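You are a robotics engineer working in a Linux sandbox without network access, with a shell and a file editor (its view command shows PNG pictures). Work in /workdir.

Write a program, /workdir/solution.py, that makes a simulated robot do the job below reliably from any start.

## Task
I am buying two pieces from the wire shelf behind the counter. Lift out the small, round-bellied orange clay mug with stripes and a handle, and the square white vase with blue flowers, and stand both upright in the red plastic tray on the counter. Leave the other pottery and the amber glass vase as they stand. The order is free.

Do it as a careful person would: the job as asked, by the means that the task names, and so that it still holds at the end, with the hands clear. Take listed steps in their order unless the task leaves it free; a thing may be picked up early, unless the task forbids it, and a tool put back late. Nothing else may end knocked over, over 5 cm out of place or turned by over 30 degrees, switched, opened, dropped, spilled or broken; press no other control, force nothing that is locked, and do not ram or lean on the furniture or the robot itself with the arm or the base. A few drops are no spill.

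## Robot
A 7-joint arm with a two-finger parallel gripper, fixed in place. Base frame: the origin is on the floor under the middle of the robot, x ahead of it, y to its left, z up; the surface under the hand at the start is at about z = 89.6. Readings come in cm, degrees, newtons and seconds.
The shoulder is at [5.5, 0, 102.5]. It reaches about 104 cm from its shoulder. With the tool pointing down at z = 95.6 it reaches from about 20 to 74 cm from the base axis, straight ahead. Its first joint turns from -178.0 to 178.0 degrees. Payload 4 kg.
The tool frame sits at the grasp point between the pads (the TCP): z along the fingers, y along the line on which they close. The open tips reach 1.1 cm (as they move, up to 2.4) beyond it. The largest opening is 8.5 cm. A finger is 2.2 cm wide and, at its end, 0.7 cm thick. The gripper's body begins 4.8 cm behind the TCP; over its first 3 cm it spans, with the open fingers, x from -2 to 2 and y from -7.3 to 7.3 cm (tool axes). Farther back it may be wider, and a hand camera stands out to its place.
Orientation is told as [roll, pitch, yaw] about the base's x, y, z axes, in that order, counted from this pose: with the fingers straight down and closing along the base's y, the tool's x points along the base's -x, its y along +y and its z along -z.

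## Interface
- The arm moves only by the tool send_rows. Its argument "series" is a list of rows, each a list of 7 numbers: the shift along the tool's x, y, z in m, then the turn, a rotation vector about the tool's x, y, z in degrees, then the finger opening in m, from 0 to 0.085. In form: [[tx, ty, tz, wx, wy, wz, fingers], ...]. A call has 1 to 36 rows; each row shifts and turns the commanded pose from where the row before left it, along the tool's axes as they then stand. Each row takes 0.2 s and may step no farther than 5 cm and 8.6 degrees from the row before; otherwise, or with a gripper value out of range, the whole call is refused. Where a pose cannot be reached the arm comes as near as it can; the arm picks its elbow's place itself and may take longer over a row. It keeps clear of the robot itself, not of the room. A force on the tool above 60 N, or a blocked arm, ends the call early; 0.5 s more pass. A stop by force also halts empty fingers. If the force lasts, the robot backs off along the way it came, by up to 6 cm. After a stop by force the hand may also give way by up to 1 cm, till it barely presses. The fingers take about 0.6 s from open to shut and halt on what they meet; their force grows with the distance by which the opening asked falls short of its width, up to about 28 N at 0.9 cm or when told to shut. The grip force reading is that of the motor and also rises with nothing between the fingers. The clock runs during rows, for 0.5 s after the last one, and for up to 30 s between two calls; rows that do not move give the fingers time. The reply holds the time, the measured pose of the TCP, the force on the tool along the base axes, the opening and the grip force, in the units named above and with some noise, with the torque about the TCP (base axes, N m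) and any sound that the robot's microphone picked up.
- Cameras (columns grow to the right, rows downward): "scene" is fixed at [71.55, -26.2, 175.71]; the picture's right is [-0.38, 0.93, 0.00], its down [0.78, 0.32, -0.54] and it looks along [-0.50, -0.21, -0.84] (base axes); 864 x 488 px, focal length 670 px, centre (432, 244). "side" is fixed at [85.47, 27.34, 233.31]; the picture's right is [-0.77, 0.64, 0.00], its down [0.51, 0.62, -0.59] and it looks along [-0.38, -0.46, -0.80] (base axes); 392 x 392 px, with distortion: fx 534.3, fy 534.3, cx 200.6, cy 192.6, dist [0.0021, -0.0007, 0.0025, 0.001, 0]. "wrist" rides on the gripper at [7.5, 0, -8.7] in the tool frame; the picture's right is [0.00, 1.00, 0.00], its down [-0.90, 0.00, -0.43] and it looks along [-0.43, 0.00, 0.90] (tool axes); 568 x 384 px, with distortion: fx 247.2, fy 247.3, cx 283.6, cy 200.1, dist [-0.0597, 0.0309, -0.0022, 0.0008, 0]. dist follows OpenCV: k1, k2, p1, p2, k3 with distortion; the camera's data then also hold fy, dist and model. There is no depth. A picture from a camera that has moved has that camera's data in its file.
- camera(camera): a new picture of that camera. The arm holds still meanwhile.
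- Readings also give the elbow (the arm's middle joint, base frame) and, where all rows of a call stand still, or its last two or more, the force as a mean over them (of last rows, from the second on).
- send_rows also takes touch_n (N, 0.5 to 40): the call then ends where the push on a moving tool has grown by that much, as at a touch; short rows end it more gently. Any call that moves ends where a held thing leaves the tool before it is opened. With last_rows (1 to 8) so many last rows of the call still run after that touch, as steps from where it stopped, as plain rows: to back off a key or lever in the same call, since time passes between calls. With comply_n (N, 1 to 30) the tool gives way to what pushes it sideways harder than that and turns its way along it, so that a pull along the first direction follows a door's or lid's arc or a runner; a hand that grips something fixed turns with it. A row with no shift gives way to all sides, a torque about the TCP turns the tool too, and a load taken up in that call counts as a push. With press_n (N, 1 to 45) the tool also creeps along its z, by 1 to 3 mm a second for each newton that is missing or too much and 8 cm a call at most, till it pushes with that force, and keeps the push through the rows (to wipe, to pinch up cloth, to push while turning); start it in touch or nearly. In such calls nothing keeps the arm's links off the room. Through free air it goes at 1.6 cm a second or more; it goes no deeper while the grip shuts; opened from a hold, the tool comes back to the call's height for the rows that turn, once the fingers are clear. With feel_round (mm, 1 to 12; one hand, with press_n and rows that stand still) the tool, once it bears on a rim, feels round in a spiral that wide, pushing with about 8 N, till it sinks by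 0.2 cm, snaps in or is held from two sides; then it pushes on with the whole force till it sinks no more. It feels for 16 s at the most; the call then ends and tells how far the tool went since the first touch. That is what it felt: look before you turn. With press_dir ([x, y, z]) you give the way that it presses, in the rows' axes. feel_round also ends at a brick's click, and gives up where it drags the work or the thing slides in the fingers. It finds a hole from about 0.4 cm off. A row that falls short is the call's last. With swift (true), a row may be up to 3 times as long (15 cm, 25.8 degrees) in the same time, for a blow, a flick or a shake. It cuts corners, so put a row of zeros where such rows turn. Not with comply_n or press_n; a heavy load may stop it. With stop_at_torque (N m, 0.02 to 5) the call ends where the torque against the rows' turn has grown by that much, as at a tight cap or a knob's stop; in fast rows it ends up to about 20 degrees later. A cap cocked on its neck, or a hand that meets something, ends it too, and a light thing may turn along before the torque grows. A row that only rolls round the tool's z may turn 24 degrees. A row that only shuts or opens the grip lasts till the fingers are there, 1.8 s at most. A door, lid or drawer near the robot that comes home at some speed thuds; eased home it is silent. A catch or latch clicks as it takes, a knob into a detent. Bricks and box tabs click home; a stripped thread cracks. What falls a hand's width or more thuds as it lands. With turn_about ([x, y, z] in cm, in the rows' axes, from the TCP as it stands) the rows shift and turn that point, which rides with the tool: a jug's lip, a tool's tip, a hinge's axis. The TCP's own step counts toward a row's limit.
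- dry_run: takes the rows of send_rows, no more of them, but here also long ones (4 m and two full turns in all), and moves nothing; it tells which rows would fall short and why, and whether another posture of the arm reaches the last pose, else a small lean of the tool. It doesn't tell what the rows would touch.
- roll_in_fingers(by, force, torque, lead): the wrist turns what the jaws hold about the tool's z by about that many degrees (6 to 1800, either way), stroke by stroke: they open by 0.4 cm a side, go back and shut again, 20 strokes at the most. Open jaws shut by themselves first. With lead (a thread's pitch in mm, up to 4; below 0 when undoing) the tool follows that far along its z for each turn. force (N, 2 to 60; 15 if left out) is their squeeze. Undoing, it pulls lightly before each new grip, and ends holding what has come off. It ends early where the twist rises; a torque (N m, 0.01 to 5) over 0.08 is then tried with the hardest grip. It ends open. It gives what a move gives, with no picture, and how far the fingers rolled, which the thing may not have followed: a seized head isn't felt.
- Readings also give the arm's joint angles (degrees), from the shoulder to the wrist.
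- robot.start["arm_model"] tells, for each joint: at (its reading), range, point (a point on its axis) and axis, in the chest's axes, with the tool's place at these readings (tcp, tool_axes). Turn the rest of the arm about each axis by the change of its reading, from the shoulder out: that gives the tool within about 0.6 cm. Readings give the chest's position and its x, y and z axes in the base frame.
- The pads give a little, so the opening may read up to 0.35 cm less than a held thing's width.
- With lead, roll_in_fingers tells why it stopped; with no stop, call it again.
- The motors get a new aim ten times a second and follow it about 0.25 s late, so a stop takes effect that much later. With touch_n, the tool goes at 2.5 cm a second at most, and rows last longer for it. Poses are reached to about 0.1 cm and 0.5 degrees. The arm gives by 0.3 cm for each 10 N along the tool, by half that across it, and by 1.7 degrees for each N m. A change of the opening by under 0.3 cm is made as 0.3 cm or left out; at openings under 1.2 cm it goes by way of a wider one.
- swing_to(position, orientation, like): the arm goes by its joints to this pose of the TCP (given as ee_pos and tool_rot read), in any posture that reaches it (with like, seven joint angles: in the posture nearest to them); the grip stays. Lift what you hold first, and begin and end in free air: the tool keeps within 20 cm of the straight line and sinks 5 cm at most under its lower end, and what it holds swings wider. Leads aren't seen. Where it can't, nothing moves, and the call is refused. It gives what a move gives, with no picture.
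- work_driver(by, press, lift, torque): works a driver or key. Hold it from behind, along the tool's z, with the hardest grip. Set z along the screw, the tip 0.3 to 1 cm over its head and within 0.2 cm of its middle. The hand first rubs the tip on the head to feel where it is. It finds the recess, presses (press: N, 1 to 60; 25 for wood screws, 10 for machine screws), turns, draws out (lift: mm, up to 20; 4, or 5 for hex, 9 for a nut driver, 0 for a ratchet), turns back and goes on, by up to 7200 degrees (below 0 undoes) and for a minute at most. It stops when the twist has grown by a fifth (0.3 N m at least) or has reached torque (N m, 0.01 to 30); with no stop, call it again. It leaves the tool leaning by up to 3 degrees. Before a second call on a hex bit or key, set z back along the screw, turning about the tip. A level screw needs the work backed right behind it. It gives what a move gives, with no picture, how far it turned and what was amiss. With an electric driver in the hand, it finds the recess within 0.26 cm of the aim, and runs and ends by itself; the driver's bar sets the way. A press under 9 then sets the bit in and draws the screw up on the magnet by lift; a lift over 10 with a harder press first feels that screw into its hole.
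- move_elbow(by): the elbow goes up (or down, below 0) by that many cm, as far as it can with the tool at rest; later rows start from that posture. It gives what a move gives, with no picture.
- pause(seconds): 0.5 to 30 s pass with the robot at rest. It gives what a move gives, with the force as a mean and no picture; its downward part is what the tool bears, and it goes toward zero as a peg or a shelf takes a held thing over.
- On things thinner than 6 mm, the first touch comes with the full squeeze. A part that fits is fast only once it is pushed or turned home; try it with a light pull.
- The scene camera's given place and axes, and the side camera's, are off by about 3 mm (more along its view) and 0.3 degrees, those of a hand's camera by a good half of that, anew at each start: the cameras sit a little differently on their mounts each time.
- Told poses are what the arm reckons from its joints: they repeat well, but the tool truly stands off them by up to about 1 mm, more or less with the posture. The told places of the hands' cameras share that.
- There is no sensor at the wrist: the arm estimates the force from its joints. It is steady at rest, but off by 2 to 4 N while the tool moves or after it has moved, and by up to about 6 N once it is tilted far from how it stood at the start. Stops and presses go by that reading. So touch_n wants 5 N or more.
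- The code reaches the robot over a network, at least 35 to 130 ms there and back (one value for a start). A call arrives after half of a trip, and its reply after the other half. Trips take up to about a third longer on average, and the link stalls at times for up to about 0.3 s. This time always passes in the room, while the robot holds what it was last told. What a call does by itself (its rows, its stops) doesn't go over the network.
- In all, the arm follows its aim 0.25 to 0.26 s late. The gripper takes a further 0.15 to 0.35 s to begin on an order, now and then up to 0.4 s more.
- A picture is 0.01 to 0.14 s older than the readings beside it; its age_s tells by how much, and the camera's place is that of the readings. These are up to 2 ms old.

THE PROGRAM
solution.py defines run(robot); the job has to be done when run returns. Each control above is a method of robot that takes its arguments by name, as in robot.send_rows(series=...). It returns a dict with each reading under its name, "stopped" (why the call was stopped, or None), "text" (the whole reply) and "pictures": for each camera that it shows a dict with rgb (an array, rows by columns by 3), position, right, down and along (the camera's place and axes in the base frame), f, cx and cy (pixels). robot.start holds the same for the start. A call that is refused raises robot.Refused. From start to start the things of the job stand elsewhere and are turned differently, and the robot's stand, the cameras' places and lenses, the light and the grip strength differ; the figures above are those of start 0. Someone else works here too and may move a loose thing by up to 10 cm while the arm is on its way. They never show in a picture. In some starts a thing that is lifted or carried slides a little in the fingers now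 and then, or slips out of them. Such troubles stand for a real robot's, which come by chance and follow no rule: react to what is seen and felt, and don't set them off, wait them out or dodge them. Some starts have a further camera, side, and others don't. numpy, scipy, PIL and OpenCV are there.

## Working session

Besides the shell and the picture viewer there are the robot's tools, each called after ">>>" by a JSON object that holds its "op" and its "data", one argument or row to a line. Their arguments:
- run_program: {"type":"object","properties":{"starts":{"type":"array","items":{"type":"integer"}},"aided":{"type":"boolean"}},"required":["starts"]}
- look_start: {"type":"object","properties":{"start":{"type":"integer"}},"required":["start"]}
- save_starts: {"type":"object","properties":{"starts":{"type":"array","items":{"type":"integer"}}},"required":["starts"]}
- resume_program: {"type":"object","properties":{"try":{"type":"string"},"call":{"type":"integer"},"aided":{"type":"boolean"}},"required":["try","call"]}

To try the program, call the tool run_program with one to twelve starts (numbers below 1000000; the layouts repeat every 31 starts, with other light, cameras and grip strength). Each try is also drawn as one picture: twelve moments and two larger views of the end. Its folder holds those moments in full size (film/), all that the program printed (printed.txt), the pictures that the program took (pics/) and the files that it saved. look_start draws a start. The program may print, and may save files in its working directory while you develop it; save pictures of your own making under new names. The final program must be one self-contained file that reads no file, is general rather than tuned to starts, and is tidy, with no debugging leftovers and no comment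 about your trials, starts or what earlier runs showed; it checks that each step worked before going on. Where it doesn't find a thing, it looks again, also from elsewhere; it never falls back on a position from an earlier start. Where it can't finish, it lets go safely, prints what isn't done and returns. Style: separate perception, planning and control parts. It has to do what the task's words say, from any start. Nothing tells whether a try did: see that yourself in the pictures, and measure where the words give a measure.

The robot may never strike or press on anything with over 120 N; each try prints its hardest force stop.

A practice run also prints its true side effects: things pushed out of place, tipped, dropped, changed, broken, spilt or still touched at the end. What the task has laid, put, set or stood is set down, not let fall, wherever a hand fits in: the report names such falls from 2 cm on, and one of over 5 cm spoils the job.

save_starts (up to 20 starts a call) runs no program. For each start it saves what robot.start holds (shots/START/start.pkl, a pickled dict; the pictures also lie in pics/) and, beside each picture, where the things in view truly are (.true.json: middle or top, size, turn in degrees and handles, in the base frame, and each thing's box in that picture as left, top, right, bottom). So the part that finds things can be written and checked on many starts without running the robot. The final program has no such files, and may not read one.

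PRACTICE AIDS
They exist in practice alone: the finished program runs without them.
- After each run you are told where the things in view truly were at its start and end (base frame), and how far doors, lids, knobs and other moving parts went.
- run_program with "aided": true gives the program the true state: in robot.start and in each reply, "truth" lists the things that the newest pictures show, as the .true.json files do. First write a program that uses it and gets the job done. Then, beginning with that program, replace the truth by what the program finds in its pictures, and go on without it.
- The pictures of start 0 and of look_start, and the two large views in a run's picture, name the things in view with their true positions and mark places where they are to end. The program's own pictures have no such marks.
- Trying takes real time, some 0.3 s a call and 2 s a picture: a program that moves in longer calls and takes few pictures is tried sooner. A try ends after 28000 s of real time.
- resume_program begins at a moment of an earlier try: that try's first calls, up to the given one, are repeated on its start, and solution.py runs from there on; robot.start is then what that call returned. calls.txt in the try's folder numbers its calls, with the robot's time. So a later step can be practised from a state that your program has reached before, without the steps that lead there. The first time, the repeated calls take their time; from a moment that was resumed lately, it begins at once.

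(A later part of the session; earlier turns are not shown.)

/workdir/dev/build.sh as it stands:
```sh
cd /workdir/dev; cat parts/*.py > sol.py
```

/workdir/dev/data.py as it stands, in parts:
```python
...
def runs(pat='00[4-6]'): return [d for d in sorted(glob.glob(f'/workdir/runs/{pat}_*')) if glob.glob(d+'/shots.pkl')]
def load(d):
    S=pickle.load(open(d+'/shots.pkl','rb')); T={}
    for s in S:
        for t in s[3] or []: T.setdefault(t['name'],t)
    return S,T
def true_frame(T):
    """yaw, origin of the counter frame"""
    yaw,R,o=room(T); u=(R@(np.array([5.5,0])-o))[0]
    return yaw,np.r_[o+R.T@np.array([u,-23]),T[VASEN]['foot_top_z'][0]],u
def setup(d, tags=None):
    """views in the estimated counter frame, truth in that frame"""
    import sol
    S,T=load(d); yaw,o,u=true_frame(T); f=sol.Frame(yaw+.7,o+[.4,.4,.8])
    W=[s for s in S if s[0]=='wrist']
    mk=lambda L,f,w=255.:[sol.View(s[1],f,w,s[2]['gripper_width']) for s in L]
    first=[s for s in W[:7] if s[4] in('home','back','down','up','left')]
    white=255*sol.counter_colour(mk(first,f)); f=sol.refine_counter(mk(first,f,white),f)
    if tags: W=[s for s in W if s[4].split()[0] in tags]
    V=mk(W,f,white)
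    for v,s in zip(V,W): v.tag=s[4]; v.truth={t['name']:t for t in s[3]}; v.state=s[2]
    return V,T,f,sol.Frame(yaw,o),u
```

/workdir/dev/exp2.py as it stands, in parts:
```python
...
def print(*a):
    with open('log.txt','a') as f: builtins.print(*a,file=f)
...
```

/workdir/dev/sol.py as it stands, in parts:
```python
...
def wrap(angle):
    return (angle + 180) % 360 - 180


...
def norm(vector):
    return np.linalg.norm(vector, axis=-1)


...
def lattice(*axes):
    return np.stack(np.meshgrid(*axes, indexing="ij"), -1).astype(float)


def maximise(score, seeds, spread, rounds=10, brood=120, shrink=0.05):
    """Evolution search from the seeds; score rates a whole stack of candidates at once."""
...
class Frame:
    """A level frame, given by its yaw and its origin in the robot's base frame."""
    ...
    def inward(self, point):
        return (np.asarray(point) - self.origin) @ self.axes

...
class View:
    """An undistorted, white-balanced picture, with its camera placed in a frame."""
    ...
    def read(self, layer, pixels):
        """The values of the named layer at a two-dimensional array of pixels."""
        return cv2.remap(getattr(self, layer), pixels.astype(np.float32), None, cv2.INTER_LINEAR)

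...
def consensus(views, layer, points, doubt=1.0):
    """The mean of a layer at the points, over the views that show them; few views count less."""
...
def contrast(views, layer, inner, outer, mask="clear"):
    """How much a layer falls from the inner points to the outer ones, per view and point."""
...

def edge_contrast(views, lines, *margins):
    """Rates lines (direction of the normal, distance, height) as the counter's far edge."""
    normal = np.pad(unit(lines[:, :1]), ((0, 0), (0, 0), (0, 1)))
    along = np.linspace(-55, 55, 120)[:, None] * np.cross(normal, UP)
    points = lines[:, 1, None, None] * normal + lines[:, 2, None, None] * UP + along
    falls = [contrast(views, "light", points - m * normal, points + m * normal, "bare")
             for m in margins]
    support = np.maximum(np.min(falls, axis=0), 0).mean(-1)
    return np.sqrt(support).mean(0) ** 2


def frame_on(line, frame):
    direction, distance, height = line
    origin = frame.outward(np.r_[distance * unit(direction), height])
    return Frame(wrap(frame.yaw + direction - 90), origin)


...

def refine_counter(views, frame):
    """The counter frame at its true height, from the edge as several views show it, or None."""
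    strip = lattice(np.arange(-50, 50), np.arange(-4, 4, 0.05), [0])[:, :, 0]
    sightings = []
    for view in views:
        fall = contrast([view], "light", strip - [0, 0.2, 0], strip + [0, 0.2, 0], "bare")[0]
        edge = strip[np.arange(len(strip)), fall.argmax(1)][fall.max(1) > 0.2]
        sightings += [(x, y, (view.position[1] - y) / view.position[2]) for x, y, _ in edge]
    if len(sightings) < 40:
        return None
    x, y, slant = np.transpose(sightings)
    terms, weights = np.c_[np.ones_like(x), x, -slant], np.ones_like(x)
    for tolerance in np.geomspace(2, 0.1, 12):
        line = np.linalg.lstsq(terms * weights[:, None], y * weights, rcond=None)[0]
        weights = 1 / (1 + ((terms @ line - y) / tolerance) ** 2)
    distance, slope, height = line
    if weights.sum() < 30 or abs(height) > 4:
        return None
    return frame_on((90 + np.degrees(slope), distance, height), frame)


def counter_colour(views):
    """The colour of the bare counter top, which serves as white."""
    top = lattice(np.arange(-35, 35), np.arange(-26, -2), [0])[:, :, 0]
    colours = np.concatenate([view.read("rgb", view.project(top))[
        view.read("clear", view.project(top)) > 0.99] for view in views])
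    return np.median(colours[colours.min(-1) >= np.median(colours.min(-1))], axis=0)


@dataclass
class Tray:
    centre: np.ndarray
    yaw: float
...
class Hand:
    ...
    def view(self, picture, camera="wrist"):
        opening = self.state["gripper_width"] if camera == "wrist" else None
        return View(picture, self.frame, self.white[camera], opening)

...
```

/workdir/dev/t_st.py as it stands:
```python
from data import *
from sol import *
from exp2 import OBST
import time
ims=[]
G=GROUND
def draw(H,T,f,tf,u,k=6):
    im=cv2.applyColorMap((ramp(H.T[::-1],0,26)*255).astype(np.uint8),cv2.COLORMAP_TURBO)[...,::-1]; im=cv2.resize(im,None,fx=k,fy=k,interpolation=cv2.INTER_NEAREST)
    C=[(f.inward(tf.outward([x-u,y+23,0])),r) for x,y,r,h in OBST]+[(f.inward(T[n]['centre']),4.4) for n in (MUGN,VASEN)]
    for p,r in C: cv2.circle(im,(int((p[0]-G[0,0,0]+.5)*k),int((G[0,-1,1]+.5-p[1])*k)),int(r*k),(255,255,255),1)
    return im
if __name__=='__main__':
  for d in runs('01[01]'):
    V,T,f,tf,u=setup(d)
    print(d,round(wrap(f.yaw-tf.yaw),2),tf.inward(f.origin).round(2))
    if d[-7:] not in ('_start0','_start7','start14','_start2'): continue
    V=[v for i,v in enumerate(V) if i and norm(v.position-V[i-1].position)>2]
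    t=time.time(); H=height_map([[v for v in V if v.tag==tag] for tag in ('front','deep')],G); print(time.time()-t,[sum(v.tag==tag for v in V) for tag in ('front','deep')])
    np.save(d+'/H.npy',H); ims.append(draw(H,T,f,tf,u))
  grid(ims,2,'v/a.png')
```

View /workdir/dev/v/a.png

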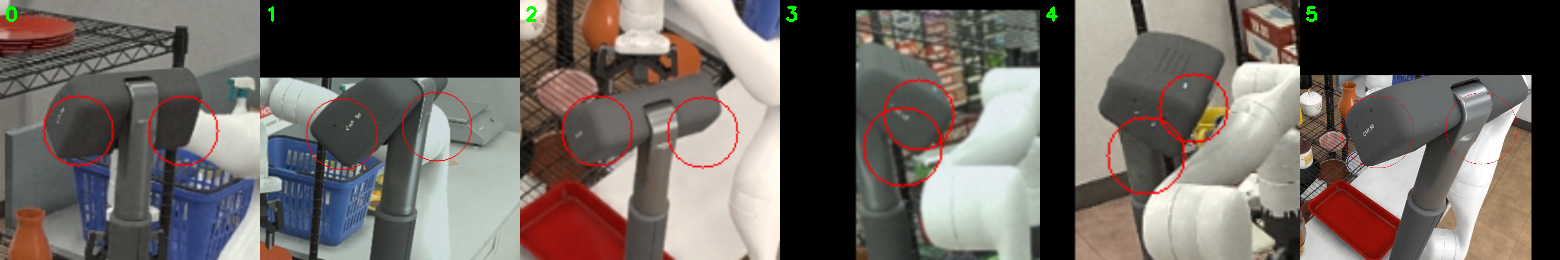

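```bash
cd /workdir/dev; python - <<'E'
f='parts/10_view.py'; t=open(f).read()
a=t.index('def refine_counter('); b=t.index('def counter_colour')
t=t[:a]+'''def refine_counter(views, frame):
    """The counter frame, set at the level where the shelf's wires coincide in all views."""
    def sharpness(level):
        deck = lattice(np.arange(-25, 25, 0.1), np.arange(6, 18, 0.5), [level])
        return np.square(np.diff(consensus(views, "light", deck), axis=0)).mean()

    line = [90, 0, max(np.arange(-3, 3, 0.1), key=sharpness) + WIRE_RADIUS]
    for margin in (1.0, 0.2):
        line, _ = maximise(lambda lines: edge_contrast(views, lines, margin), [line], [1.5, 1, 0])
    return frame_on(line, frame)


def mount_offset(view, opening):
    """How far the wrist camera sits from its told place, by the fingers in a tool-frame view."""
    half = opening / 2
    edges = [((1.1, half + 0.1, 1.1), (1.1, half + 0.6, 1.1), (0.7, 0, 0.7)),
             ((0.9, half, 1.1), (-0.9, half, 1.1), (0, -1, 0)),
             ((-1.1, half, 0.8), (-1.1, half, -2.3), (0, -1, 0)),
             ((1.1, half + 0.7, 1.0), (1.1, half + 0.7, 0.4), (0, 1, 0))]
    points = np.concatenate([np.linspace(a, b, 10) * [1, side, 1]
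                             for a, b, _ in edges for side in (-1, 1)])
    normals = np.repeat([np.multiply(n, [1, side, 1]) for _, _, n in edges for side in (-1, 1)], 10, 0)
    offset = np.zeros(3)
    for margin in (0.25, 0.06):
        def score(offsets):
            seen = points - offsets[:, None]
            return contrast([view], "light", seen + margin * normals, seen - margin * normals)[0].mean(1)
        offset, _ = maximise(score, [offset], 0.2)
    return offset if norm(offset) < 1 else np.zeros(3)


'''+t[b:]
t=t.replace('def edge_contrast(','WIRE_RADIUS = 0.15\n\n\ndef edge_contrast(')
open(f,'w').write(t)
f='data.py'; t=open(f).read()
t=t[:t.index('def setup')]+'''def setup(d, tags=None, cal=True):
    """views in the estimated counter frame, truth in that frame"""
    import sol
    S,T=load(d); yaw,o,u=true_frame(T); f=sol.Frame(yaw+.7,o+[.4,.4,.8])
    W=[s for s in S if s[0]=='wrist']
    rot=lambda s: sol.Rotation.from_euler('xyz',s[2]['tool_rot'],degrees=True).as_matrix()@sol.TOOL_DOWN
    first=W[:5]; s=first[-1]; R=rot(s)
    p=dict(s[1],rgb=np.max([s[1]['rgb'] for s in first],0),position=(s[1]['position']-s[2]['ee_pos'])@R,**{k:s[1][k]@R for k in('right','down','along')})
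    off=sol.mount_offset(sol.View(p,sol.Frame()),8.5)
    if cal:
        for s in W: s[1]['position']=s[1]['position']+rot(s)@off
    mk=lambda L,f,w=255.:[sol.View(s[1],f,w,s[2]['gripper_width']) for s in L]
    white=255*sol.counter_colour(mk(first,f)); f=sol.refine_counter(mk(first if '/01' in d else W[1:9],f,white),f); f.off=off
    if tags: W=[s for s in W if s[4].split()[0] in tags]
    V=mk(W,f,white)
    for v,s in zip(V,W): v.tag=s[4]; v.truth={t['name']:t for t in s[3]}; v.state=s[2]
    return V,T,f,sol.Frame(yaw,o),u
'''
open(f,'w').write(t)
E
sh build.sh; python - <<'E'
from data import *
from sol import *
O=[]
for d in runs('01[01]')+runs('00[56]'):
    if len(load(d)[0])<10: continue
    V,T,f0,tf,u=setup(d,['x'],False);V,T,f,tf,u=setup(d,['x'])
    O.append([*f.off,tf.inward(f0.origin)[2],tf.inward(f.origin)[2],tf.inward(f0.origin)[1],tf.inward(f.origin)[1],wrap(f.yaw-tf.yaw)])
    if '/01' in d: print(d[-11:],np.round(O[-1],2))
O=np.array(O)
for o in (O[:10],O[10:]): print(o.mean(0).round(2),o.std(0).round(2))
E
python t_st.py | grep '\]$' | grep -v runs
```

```text
/010_start0 [ 0.04 -0.06  0.2   0.05 -0.15 -0.52 -0.4  -0.33]
010_start19 [ 0.25 -0.17  0.27  3.05  3.85 -1.   -0.84 -0.09]
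011_start13 [ 0.45  0.11 -0.34 -0.55 -0.25 -0.77 -0.46  0.43]
011_start14 [-0.13 -0.02  0.42  0.05 -0.35 -0.47 -0.44  0.16]
011_start15 [ 0.05  0.06  0.26  0.05 -0.25 -0.63 -0.46  0.28]
/011_start2 [ 0.05  0.05  0.23  0.15 -0.05 -0.66 -0.53 -0.05]
/011_start3 [-0.07  0.25  0.39  0.25  3.85 -0.57 -1.12 -0.15]
011_start36 [ 0.03 -0.06  0.27  0.05 -0.25 -0.53 -0.4  -0.02]
/011_start7 [ 0.14  0.11  0.28  0.25 -0.05 -0.78 -0.54  0.09]
/011_start8 [ 0.17 -0.06 -0.17 -0.45 -0.35 -0.45 -0.35 -0.4 ]
[ 0.1   0.02  0.18  0.29  0.6  -0.64 -0.55 -0.01] [0.16 0.11 0.23 0.96 1.63 0.16 0.23 0.25]
[ 0.05  0.04  0.23  0.04 -0.18 -0.6  -0.4   0.04] [0.18 0.12 0.33 0.33 0.24 0.11 0.08 0.33]
28.050583600997925 [11, 12]
21.573742389678955 [11, 8]
21.999024391174316 [11, 8]
25.608980894088745 [11, 10]
```

View /workdir/dev/v/a.png

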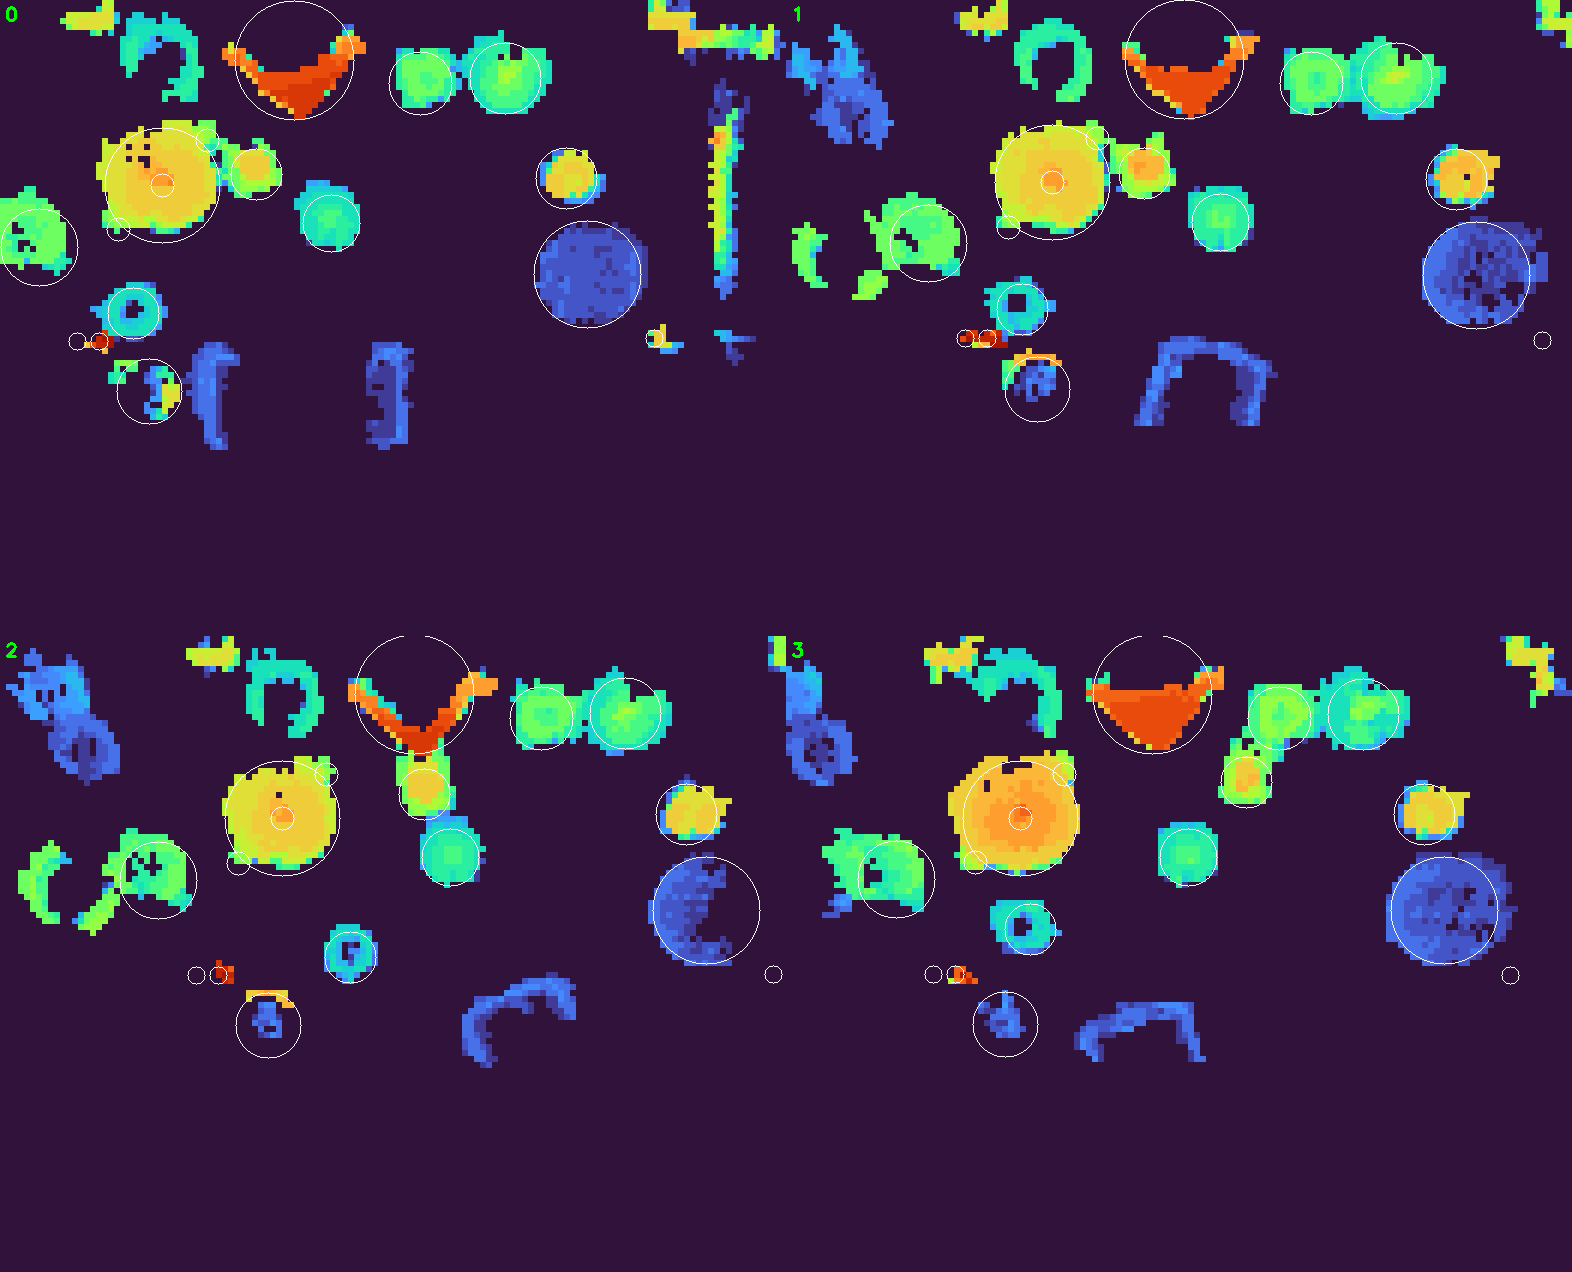

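```bash
cd /workdir/dev; ls -la . parts; cat build.sh; cat parts/00_head.py parts/10_view.py
```

```text
.:
total 128
drwxr-xr-x 4 agent agent  4096 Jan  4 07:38 .
drwxr-xr-x 7 agent agent  4096 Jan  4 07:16 ..
-rw-r--r-- 1 agent agent  4162 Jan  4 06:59 base.py
-rw-r--r-- 1 agent agent    41 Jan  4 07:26 build.sh
-rw-r--r-- 1 agent agent  1822 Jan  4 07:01 common.py
-rw-r--r-- 1 agent agent  1655 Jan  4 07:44 data.py
-rw-r--r-- 1 agent agent   231 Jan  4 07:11 ev.sh
-rw-r--r-- 1 agent agent 16949 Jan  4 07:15 exp2.py
-rw-r--r-- 1 agent agent   893 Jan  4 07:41 exp3.py
-rw-r--r-- 1 agent agent  1187 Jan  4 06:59 explore1.py
-rw-r--r-- 1 agent agent  1914 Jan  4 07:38 harness.py
-rw-r--r-- 1 agent agent  1129 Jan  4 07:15 held.py
-rw-r--r-- 1 agent agent   364 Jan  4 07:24 look.py
drwxr-xr-x 2 agent agent  4096 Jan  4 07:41 parts
-rw-r--r-- 1 agent agent 28784 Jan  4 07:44 sol.py
-rw-r--r-- 1 agent agent   578 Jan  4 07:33 t_counter.py
-rw-r--r-- 1 agent agent  1198 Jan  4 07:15 t_plan.py
-rw-r--r-- 1 agent agent  1077 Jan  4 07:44 t_st.py
-rw-r--r-- 1 agent agent   763 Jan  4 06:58 table.py
drwxr-xr-x 2 agent agent  4096 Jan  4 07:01 v

parts:
total 48
drwxr-xr-x 2 agent agent  4096 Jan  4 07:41 .
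drwxr-xr-x 4 agent agent  4096 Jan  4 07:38 ..
-rw-r--r-- 1 agent agent  2619 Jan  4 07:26 00_head.py
-rw-r--r-- 1 agent agent 10291 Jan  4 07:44 10_view.py
-rw-r--r-- 1 agent agent  3625 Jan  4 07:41 20_map.py
-rw-r--r-- 1 agent agent  4155 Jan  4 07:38 40_arm.py
-rw-r--r-- 1 agent agent  5030 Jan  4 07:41 45_space.py
-rw-r--r-- 1 agent agent  3064 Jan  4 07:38 60_hand.py
cd /workdir/dev; cat parts/*.py > sol.py
"""Stand the striped clay mug and the square flowered vase upright in the red tray.

Lengths are in cm and angles in degrees. All work is done in the counter frame: x runs along the
counter's far edge, y from that edge into the shelf, and z up from the counter top.
A tool pose is (x, y, z, heading, tilt). The fingers always close along a level line; at tilt 0
they point straight down, and a positive tilt swings them up towards the heading.
"""
from dataclasses import dataclass, replace
from functools import cached_property

import cv2
import numpy as np
from scipy import ndimage
from scipy.interpolate import PchipInterpolator
from scipy.spatial.transform import Rotation


# ======================================================================================
# Geometry
# ======================================================================================

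UP = np.array([0.0, 0.0, 1.0])
TOOL_DOWN = np.diag([-1.0, 1.0, -1.0])


def wrap(angle):
    return (angle + 180) % 360 - 180


def unit(angle):
    return np.stack([np.cos(np.radians(angle)), np.sin(np.radians(angle))], -1)


def bearing(vector):
    return np.degrees(np.arctan2(vector[..., 1], vector[..., 0]))


def norm(vector):
    return np.linalg.norm(vector, axis=-1)


def ramp(value, zero, one):
    return np.clip((value - zero) / (one - zero), 0, 1)


def lattice(*axes):
    return np.stack(np.meshgrid(*axes, indexing="ij"), -1).astype(float)


def maximise(score, seeds, spread, rounds=10, brood=120, shrink=0.05):
    """Evolution search from the seeds; score rates a whole stack of candidates at once."""
    rng = np.random.default_rng(0)
    best = np.array(seeds, float)
    scores = score(best)
    for scale in np.geomspace(1, shrink, rounds):
        shape = (brood, *best.shape[1:])
        change = rng.normal(size=shape) * (rng.random(shape) < 0.7) * spread * scale
        new = best[rng.integers(len(best), size=brood)] + change
        best, scores = np.concatenate([best, new]), np.concatenate([scores, score(new)])
        keep = np.argsort(-scores)[:max(4, brood // 25)]
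        best, scores = best[keep], scores[keep]
    return best[0], float(scores[0])


class Frame:
    """A level frame, given by its yaw and its origin in the robot's base frame."""

    def __init__(self, yaw=0.0, origin=(0, 0, 0)):
        self.yaw, self.origin = yaw, np.array(origin, float)
        self.axes = Rotation.from_euler("z", yaw, degrees=True).as_matrix()

    def inward(self, point):
        return (np.asarray(point) - self.origin) @ self.axes

    def outward(self, point):
        return self.axes @ point + self.origin


# ======================================================================================
# Perception: pictures
# ======================================================================================

class View:
    """An undistorted, white-balanced picture, with its camera placed in a frame."""

    def __init__(self, picture, frame, white=255.0, opening=None):
        self.position = frame.inward(picture["position"])
        self.axes = np.array([picture[k] for k in ("right", "down", "along")]) @ frame.axes
        self.lens = np.array([[picture["f"], 0, picture["cx"]],
                              [0, picture.get("fy", picture["f"]), picture["cy"]],
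                              [0, 0, 1]])
        rgb = np.asarray(picture["rgb"], np.float32)
        rgb = cv2.undistort(rgb, self.lens, np.asarray(picture.get("dist", np.zeros(5)), float))
        self.rgb = cv2.GaussianBlur(rgb / np.float32(white), (0, 0), 0.7)
        self.clear = np.pad(np.ones(np.subtract(rgb.shape[:2], 4), np.float32), 2)
        if opening is not None:
            self._mask_fingers(opening)

    def _mask_fingers(self, opening):
        tip, root = 0.042 * opening - 0.025, 0.054 * opening - 0.03
        top = 0.055 + 0.001 * opening ** 2
        outline = np.array([(tip, top), (tip + 0.125, top), (root + 0.21, top + 0.24),
                            (root + 0.56, top + 0.28), (root + 0.85, 0.62), (root + 0.85, 0.9),
                            (0, 0.9), (0, 0.63), (root, 0.63), (root, top + 0.38),
                            (tip, top + 0.22)])
        for side in (-1, 1):
            pixels = outline * [side, 1] * self.lens[0, 0] + self.lens[:2, 2]
            cv2.fillPoly(self.clear, [pixels.astype(np.int32)], 0)

    def project(self, points):
        seen = ((points - self.position) @ (self.lens @ self.axes).T).astype(np.float32)
        return np.where(seen[..., 2:] > 1, seen[..., :2] / np.maximum(seen[..., 2:], 1), -99)

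    def read(self, layer, pixels):
        """The values of the named layer at a two-dimensional array of pixels."""
        return cv2.remap(getattr(self, layer), pixels.astype(np.float32), None, cv2.INTER_LINEAR)

    def _coloured(self, hues, saturations, values):
        hue, saturation, value = cv2.split(cv2.cvtColor(self.rgb, cv2.COLOR_RGB2HSV))
        match = np.interp(wrap(hue), hues, (0, 1, 1, 0)).astype(np.float32)
        return match * ramp(saturation, *saturations) * ramp(value, *values)

    @cached_property
    def red(self):
        return self._coloured((-30, -20, 7, 13), (0.3, 0.6), (0.12, 0.28))

    @cached_property
    def orange(self):
        return self._coloured((4, 10, 28, 36), (0.3, 0.55), (0.2, 0.5))

    @cached_property
    def amber(self):
        return self._coloured((18, 26, 48, 58), (0.25, 0.6), (0.1, 0.3))

    @cached_property
    def light(self):
        return self.rgb.min(-1)

    @cached_property
    def bare(self):
        """Where neither the fingers nor the tray are in the way."""
        tray = cv2.morphologyEx(self.red, cv2.MORPH_OPEN, np.ones((7, 7), np.uint8))
        return self.clear * ramp(cv2.dilate(tray, np.ones((5, 5), np.uint8)), 0.6, 0.2)

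    @cached_property
    def dark(self):
        return ramp(self.rgb.max(-1), 0.35, 0.12)

    @cached_property
    def white(self):
        warmth = (self.rgb[..., 0] - self.light) / (self.rgb[..., 0] + 0.05)
        return ramp(self.light, 0.15, 0.5) * ramp(warmth, 0.25, 0.08)

    @cached_property
    def flowered(self):
        """How much blue pattern on a white ground there is around each pixel."""
        blue = self.rgb[..., 2] - self.rgb[..., :2].max(-1)
        flecks = cv2.morphologyEx(blue, cv2.MORPH_TOPHAT, np.ones((11, 11), np.uint8))
        ground = ramp(cv2.blur(self.white, (9, 9)), 0.6, 0.9)
        return cv2.GaussianBlur(ramp(flecks, 0.04, 0.14) * ground, (0, 0), 6)


def consensus(views, layer, points, doubt=1.0):
    """The mean of a layer at the points, over the views that show them; few views count less."""
    total, count = 0.0, doubt
    for view in views:
        pixels = view.project(points.reshape(len(points), -1, 3))
        clear = view.read("clear", pixels)
        total, count = total + clear * view.read(layer, pixels), count + clear
    return (total / count).reshape(points.shape[:-1])


def contrast(views, layer, inner, outer, mask="clear"):
    """How much a layer falls from the inner points to the outer ones, per view and point."""
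    falls = []
    for view in views:
        a, b = view.project(inner), view.project(outer)
        clear = view.read(mask, a) * view.read(mask, b)
        falls.append(clear * (view.read(layer, a) - view.read(layer, b)))
    return np.array(falls)


# ======================================================================================
# Perception: counter and tray
# ======================================================================================

WIRE_RADIUS = 0.15


def edge_contrast(views, lines, *margins):
    """Rates lines (direction of the normal, distance, height) as the counter's far edge."""
    normal = np.pad(unit(lines[:, :1]), ((0, 0), (0, 0), (0, 1)))
    along = np.linspace(-55, 55, 120)[:, None] * np.cross(normal, UP)
    points = lines[:, 1, None, None] * normal + lines[:, 2, None, None] * UP + along
    falls = [contrast(views, "light", points - m * normal, points + m * normal, "bare")
             for m in margins]
    support = np.maximum(np.min(falls, axis=0), 0).mean(-1)
    return np.sqrt(support).mean(0) ** 2


def frame_on(line, frame):
    direction, distance, height = line
    origin = frame.outward(np.r_[distance * unit(direction), height])
    return Frame(wrap(frame.yaw + direction - 90), origin)


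def find_counter(views, frame):
    """The counter frame, from the edge where the light top ends before the dark shelf."""
    lines = lattice(np.arange(0, 360, 2), np.arange(25, 75), [0]).reshape(-1, 3)
    lines = lines[np.argsort(-edge_contrast(views, lines, 1.5, 4))[:200]]
    line, strength = maximise(lambda lines: edge_contrast(views, lines, 0.8, 2.5, 6), lines,
                              [2, 1, 0], brood=300)
    return frame_on(line, frame), strength


def refine_counter(views, frame):
    """The counter frame, set at the level where the shelf's wires coincide in all views."""
    def sharpness(level):
        deck = lattice(np.arange(-25, 25, 0.1), np.arange(6, 18, 0.5), [level])
        return np.square(np.diff(consensus(views, "light", deck), axis=0)).mean()

    line = [90, 0, max(np.arange(-3, 3, 0.1), key=sharpness) + WIRE_RADIUS]
    for margin in (1.0, 0.2):
        line, _ = maximise(lambda lines: edge_contrast(views, lines, margin), [line], [1.5, 1, 0])
    return frame_on(line, frame)


def mount_offset(view, opening):
    """How far the wrist camera sits from its told place, by the fingers in a tool-frame view."""
    half = opening / 2
    edges = [((1.1, half + 0.1, 1.1), (1.1, half + 0.6, 1.1), (0.7, 0, 0.7)),
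             ((0.9, half, 1.1), (-0.9, half, 1.1), (0, -1, 0)),
             ((-1.1, half, 0.8), (-1.1, half, -2.3), (0, -1, 0)),
             ((1.1, half + 0.7, 1.0), (1.1, half + 0.7, 0.4), (0, 1, 0))]
    points = np.concatenate([np.linspace(a, b, 10) * [1, side, 1]
                             for a, b, _ in edges for side in (-1, 1)])
    normals = np.repeat([np.multiply(n, [1, side, 1]) for _, _, n in edges for side in (-1, 1)], 10, 0)
    offset = np.zeros(3)
    for margin in (0.25, 0.06):
        def score(offsets):
            seen = points - offsets[:, None]
            return contrast([view], "light", seen + margin * normals, seen - margin * normals)[0].mean(1)
        offset, _ = maximise(score, [offset], 0.2)
    return offset if norm(offset) < 1 else np.zeros(3)


def counter_colour(views):
    """The colour of the bare counter top, which serves as white."""
    top = lattice(np.arange(-35, 35), np.arange(-26, -2), [0])[:, :, 0]
    colours = np.concatenate([view.read("rgb", view.project(top))[
        view.read("clear", view.project(top)) > 0.99] for view in views])
    return np.median(colours[colours.min(-1) >= np.median(colours.min(-1))], axis=0)


@dataclass
class Tray:
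    centre: np.ndarray
    yaw: float
    half: np.ndarray
    height: float

    def distance(self, points):
        """How far points lie outside the rim, seen from above; negative inside."""
        local = (points[..., :2] - self.centre) @ unit(self.yaw + np.array([0, 90])).T
        beyond = np.abs(local) - self.half
        return norm(np.maximum(beyond, 0)) + np.minimum(beyond.max(-1), 0)


def tray_rims(trays, margin):
    """Points round the rims of trays given as (x, y, yaw, half length, half width, height)."""
    corner, run, turn = 3.2, np.linspace(0.05, 0.95, 10), np.linspace(10, 80, 5)
    core = np.r_[np.c_[np.ones(10), run], np.ones((5, 2)), np.c_[run, np.ones(10)]]
    normal = unit(np.r_[np.zeros(10), turn, np.full(10, 90)])
    quarter = core * (trays[:, None, 3:5] - corner) + normal * (corner + margin)
    local = np.concatenate([quarter * s for s in ((1, 1), (1, -1), (-1, 1), (-1, -1))], 1)
    flat = trays[:, None, :2] + local @ unit(trays[:, 2:3] + [0, 90])
    return np.dstack([flat, np.broadcast_to(trays[:, 5:], flat.shape[:2])])


def find_tray(views):
    """The red tray on the counter, or None."""
    top = lattice(np.arange(-60, 60, 0.5), np.arange(-40, 10, 0.5), [3])[:, :, 0]
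    red = ndimage.binary_opening(consensus(views, "red", top, 0.2) > 0.5, iterations=2)
    blobs, count = ndimage.label(ndimage.binary_closing(red, iterations=3))
    if not count:
        return None
    blob = top[blobs == 1 + np.argmax(np.bincount(blobs.ravel())[1:])]
    centre, (length, width), yaw = cv2.minAreaRect(blob[:, :2].astype(np.float32))
    if length < width:
        length, width, yaw = width, length, yaw + 90
    tray = [*centre, yaw, length / 2, width / 2, 3.5]
    for margin in (1.0, 0.3):
        tray, strength = maximise(
            lambda trays: contrast(views, "red", tray_rims(trays, -margin),
                                   tray_rims(trays, margin)).mean((0, 2)),
            [tray], margin * np.array([1, 1, 3, 1, 1, 0.5]))
    if strength < 0.15 or tray[3] < 10 or tray[4] < 6:
        return None
    return Tray(tray[:2], tray[2], tray[3:5], tray[5])
```

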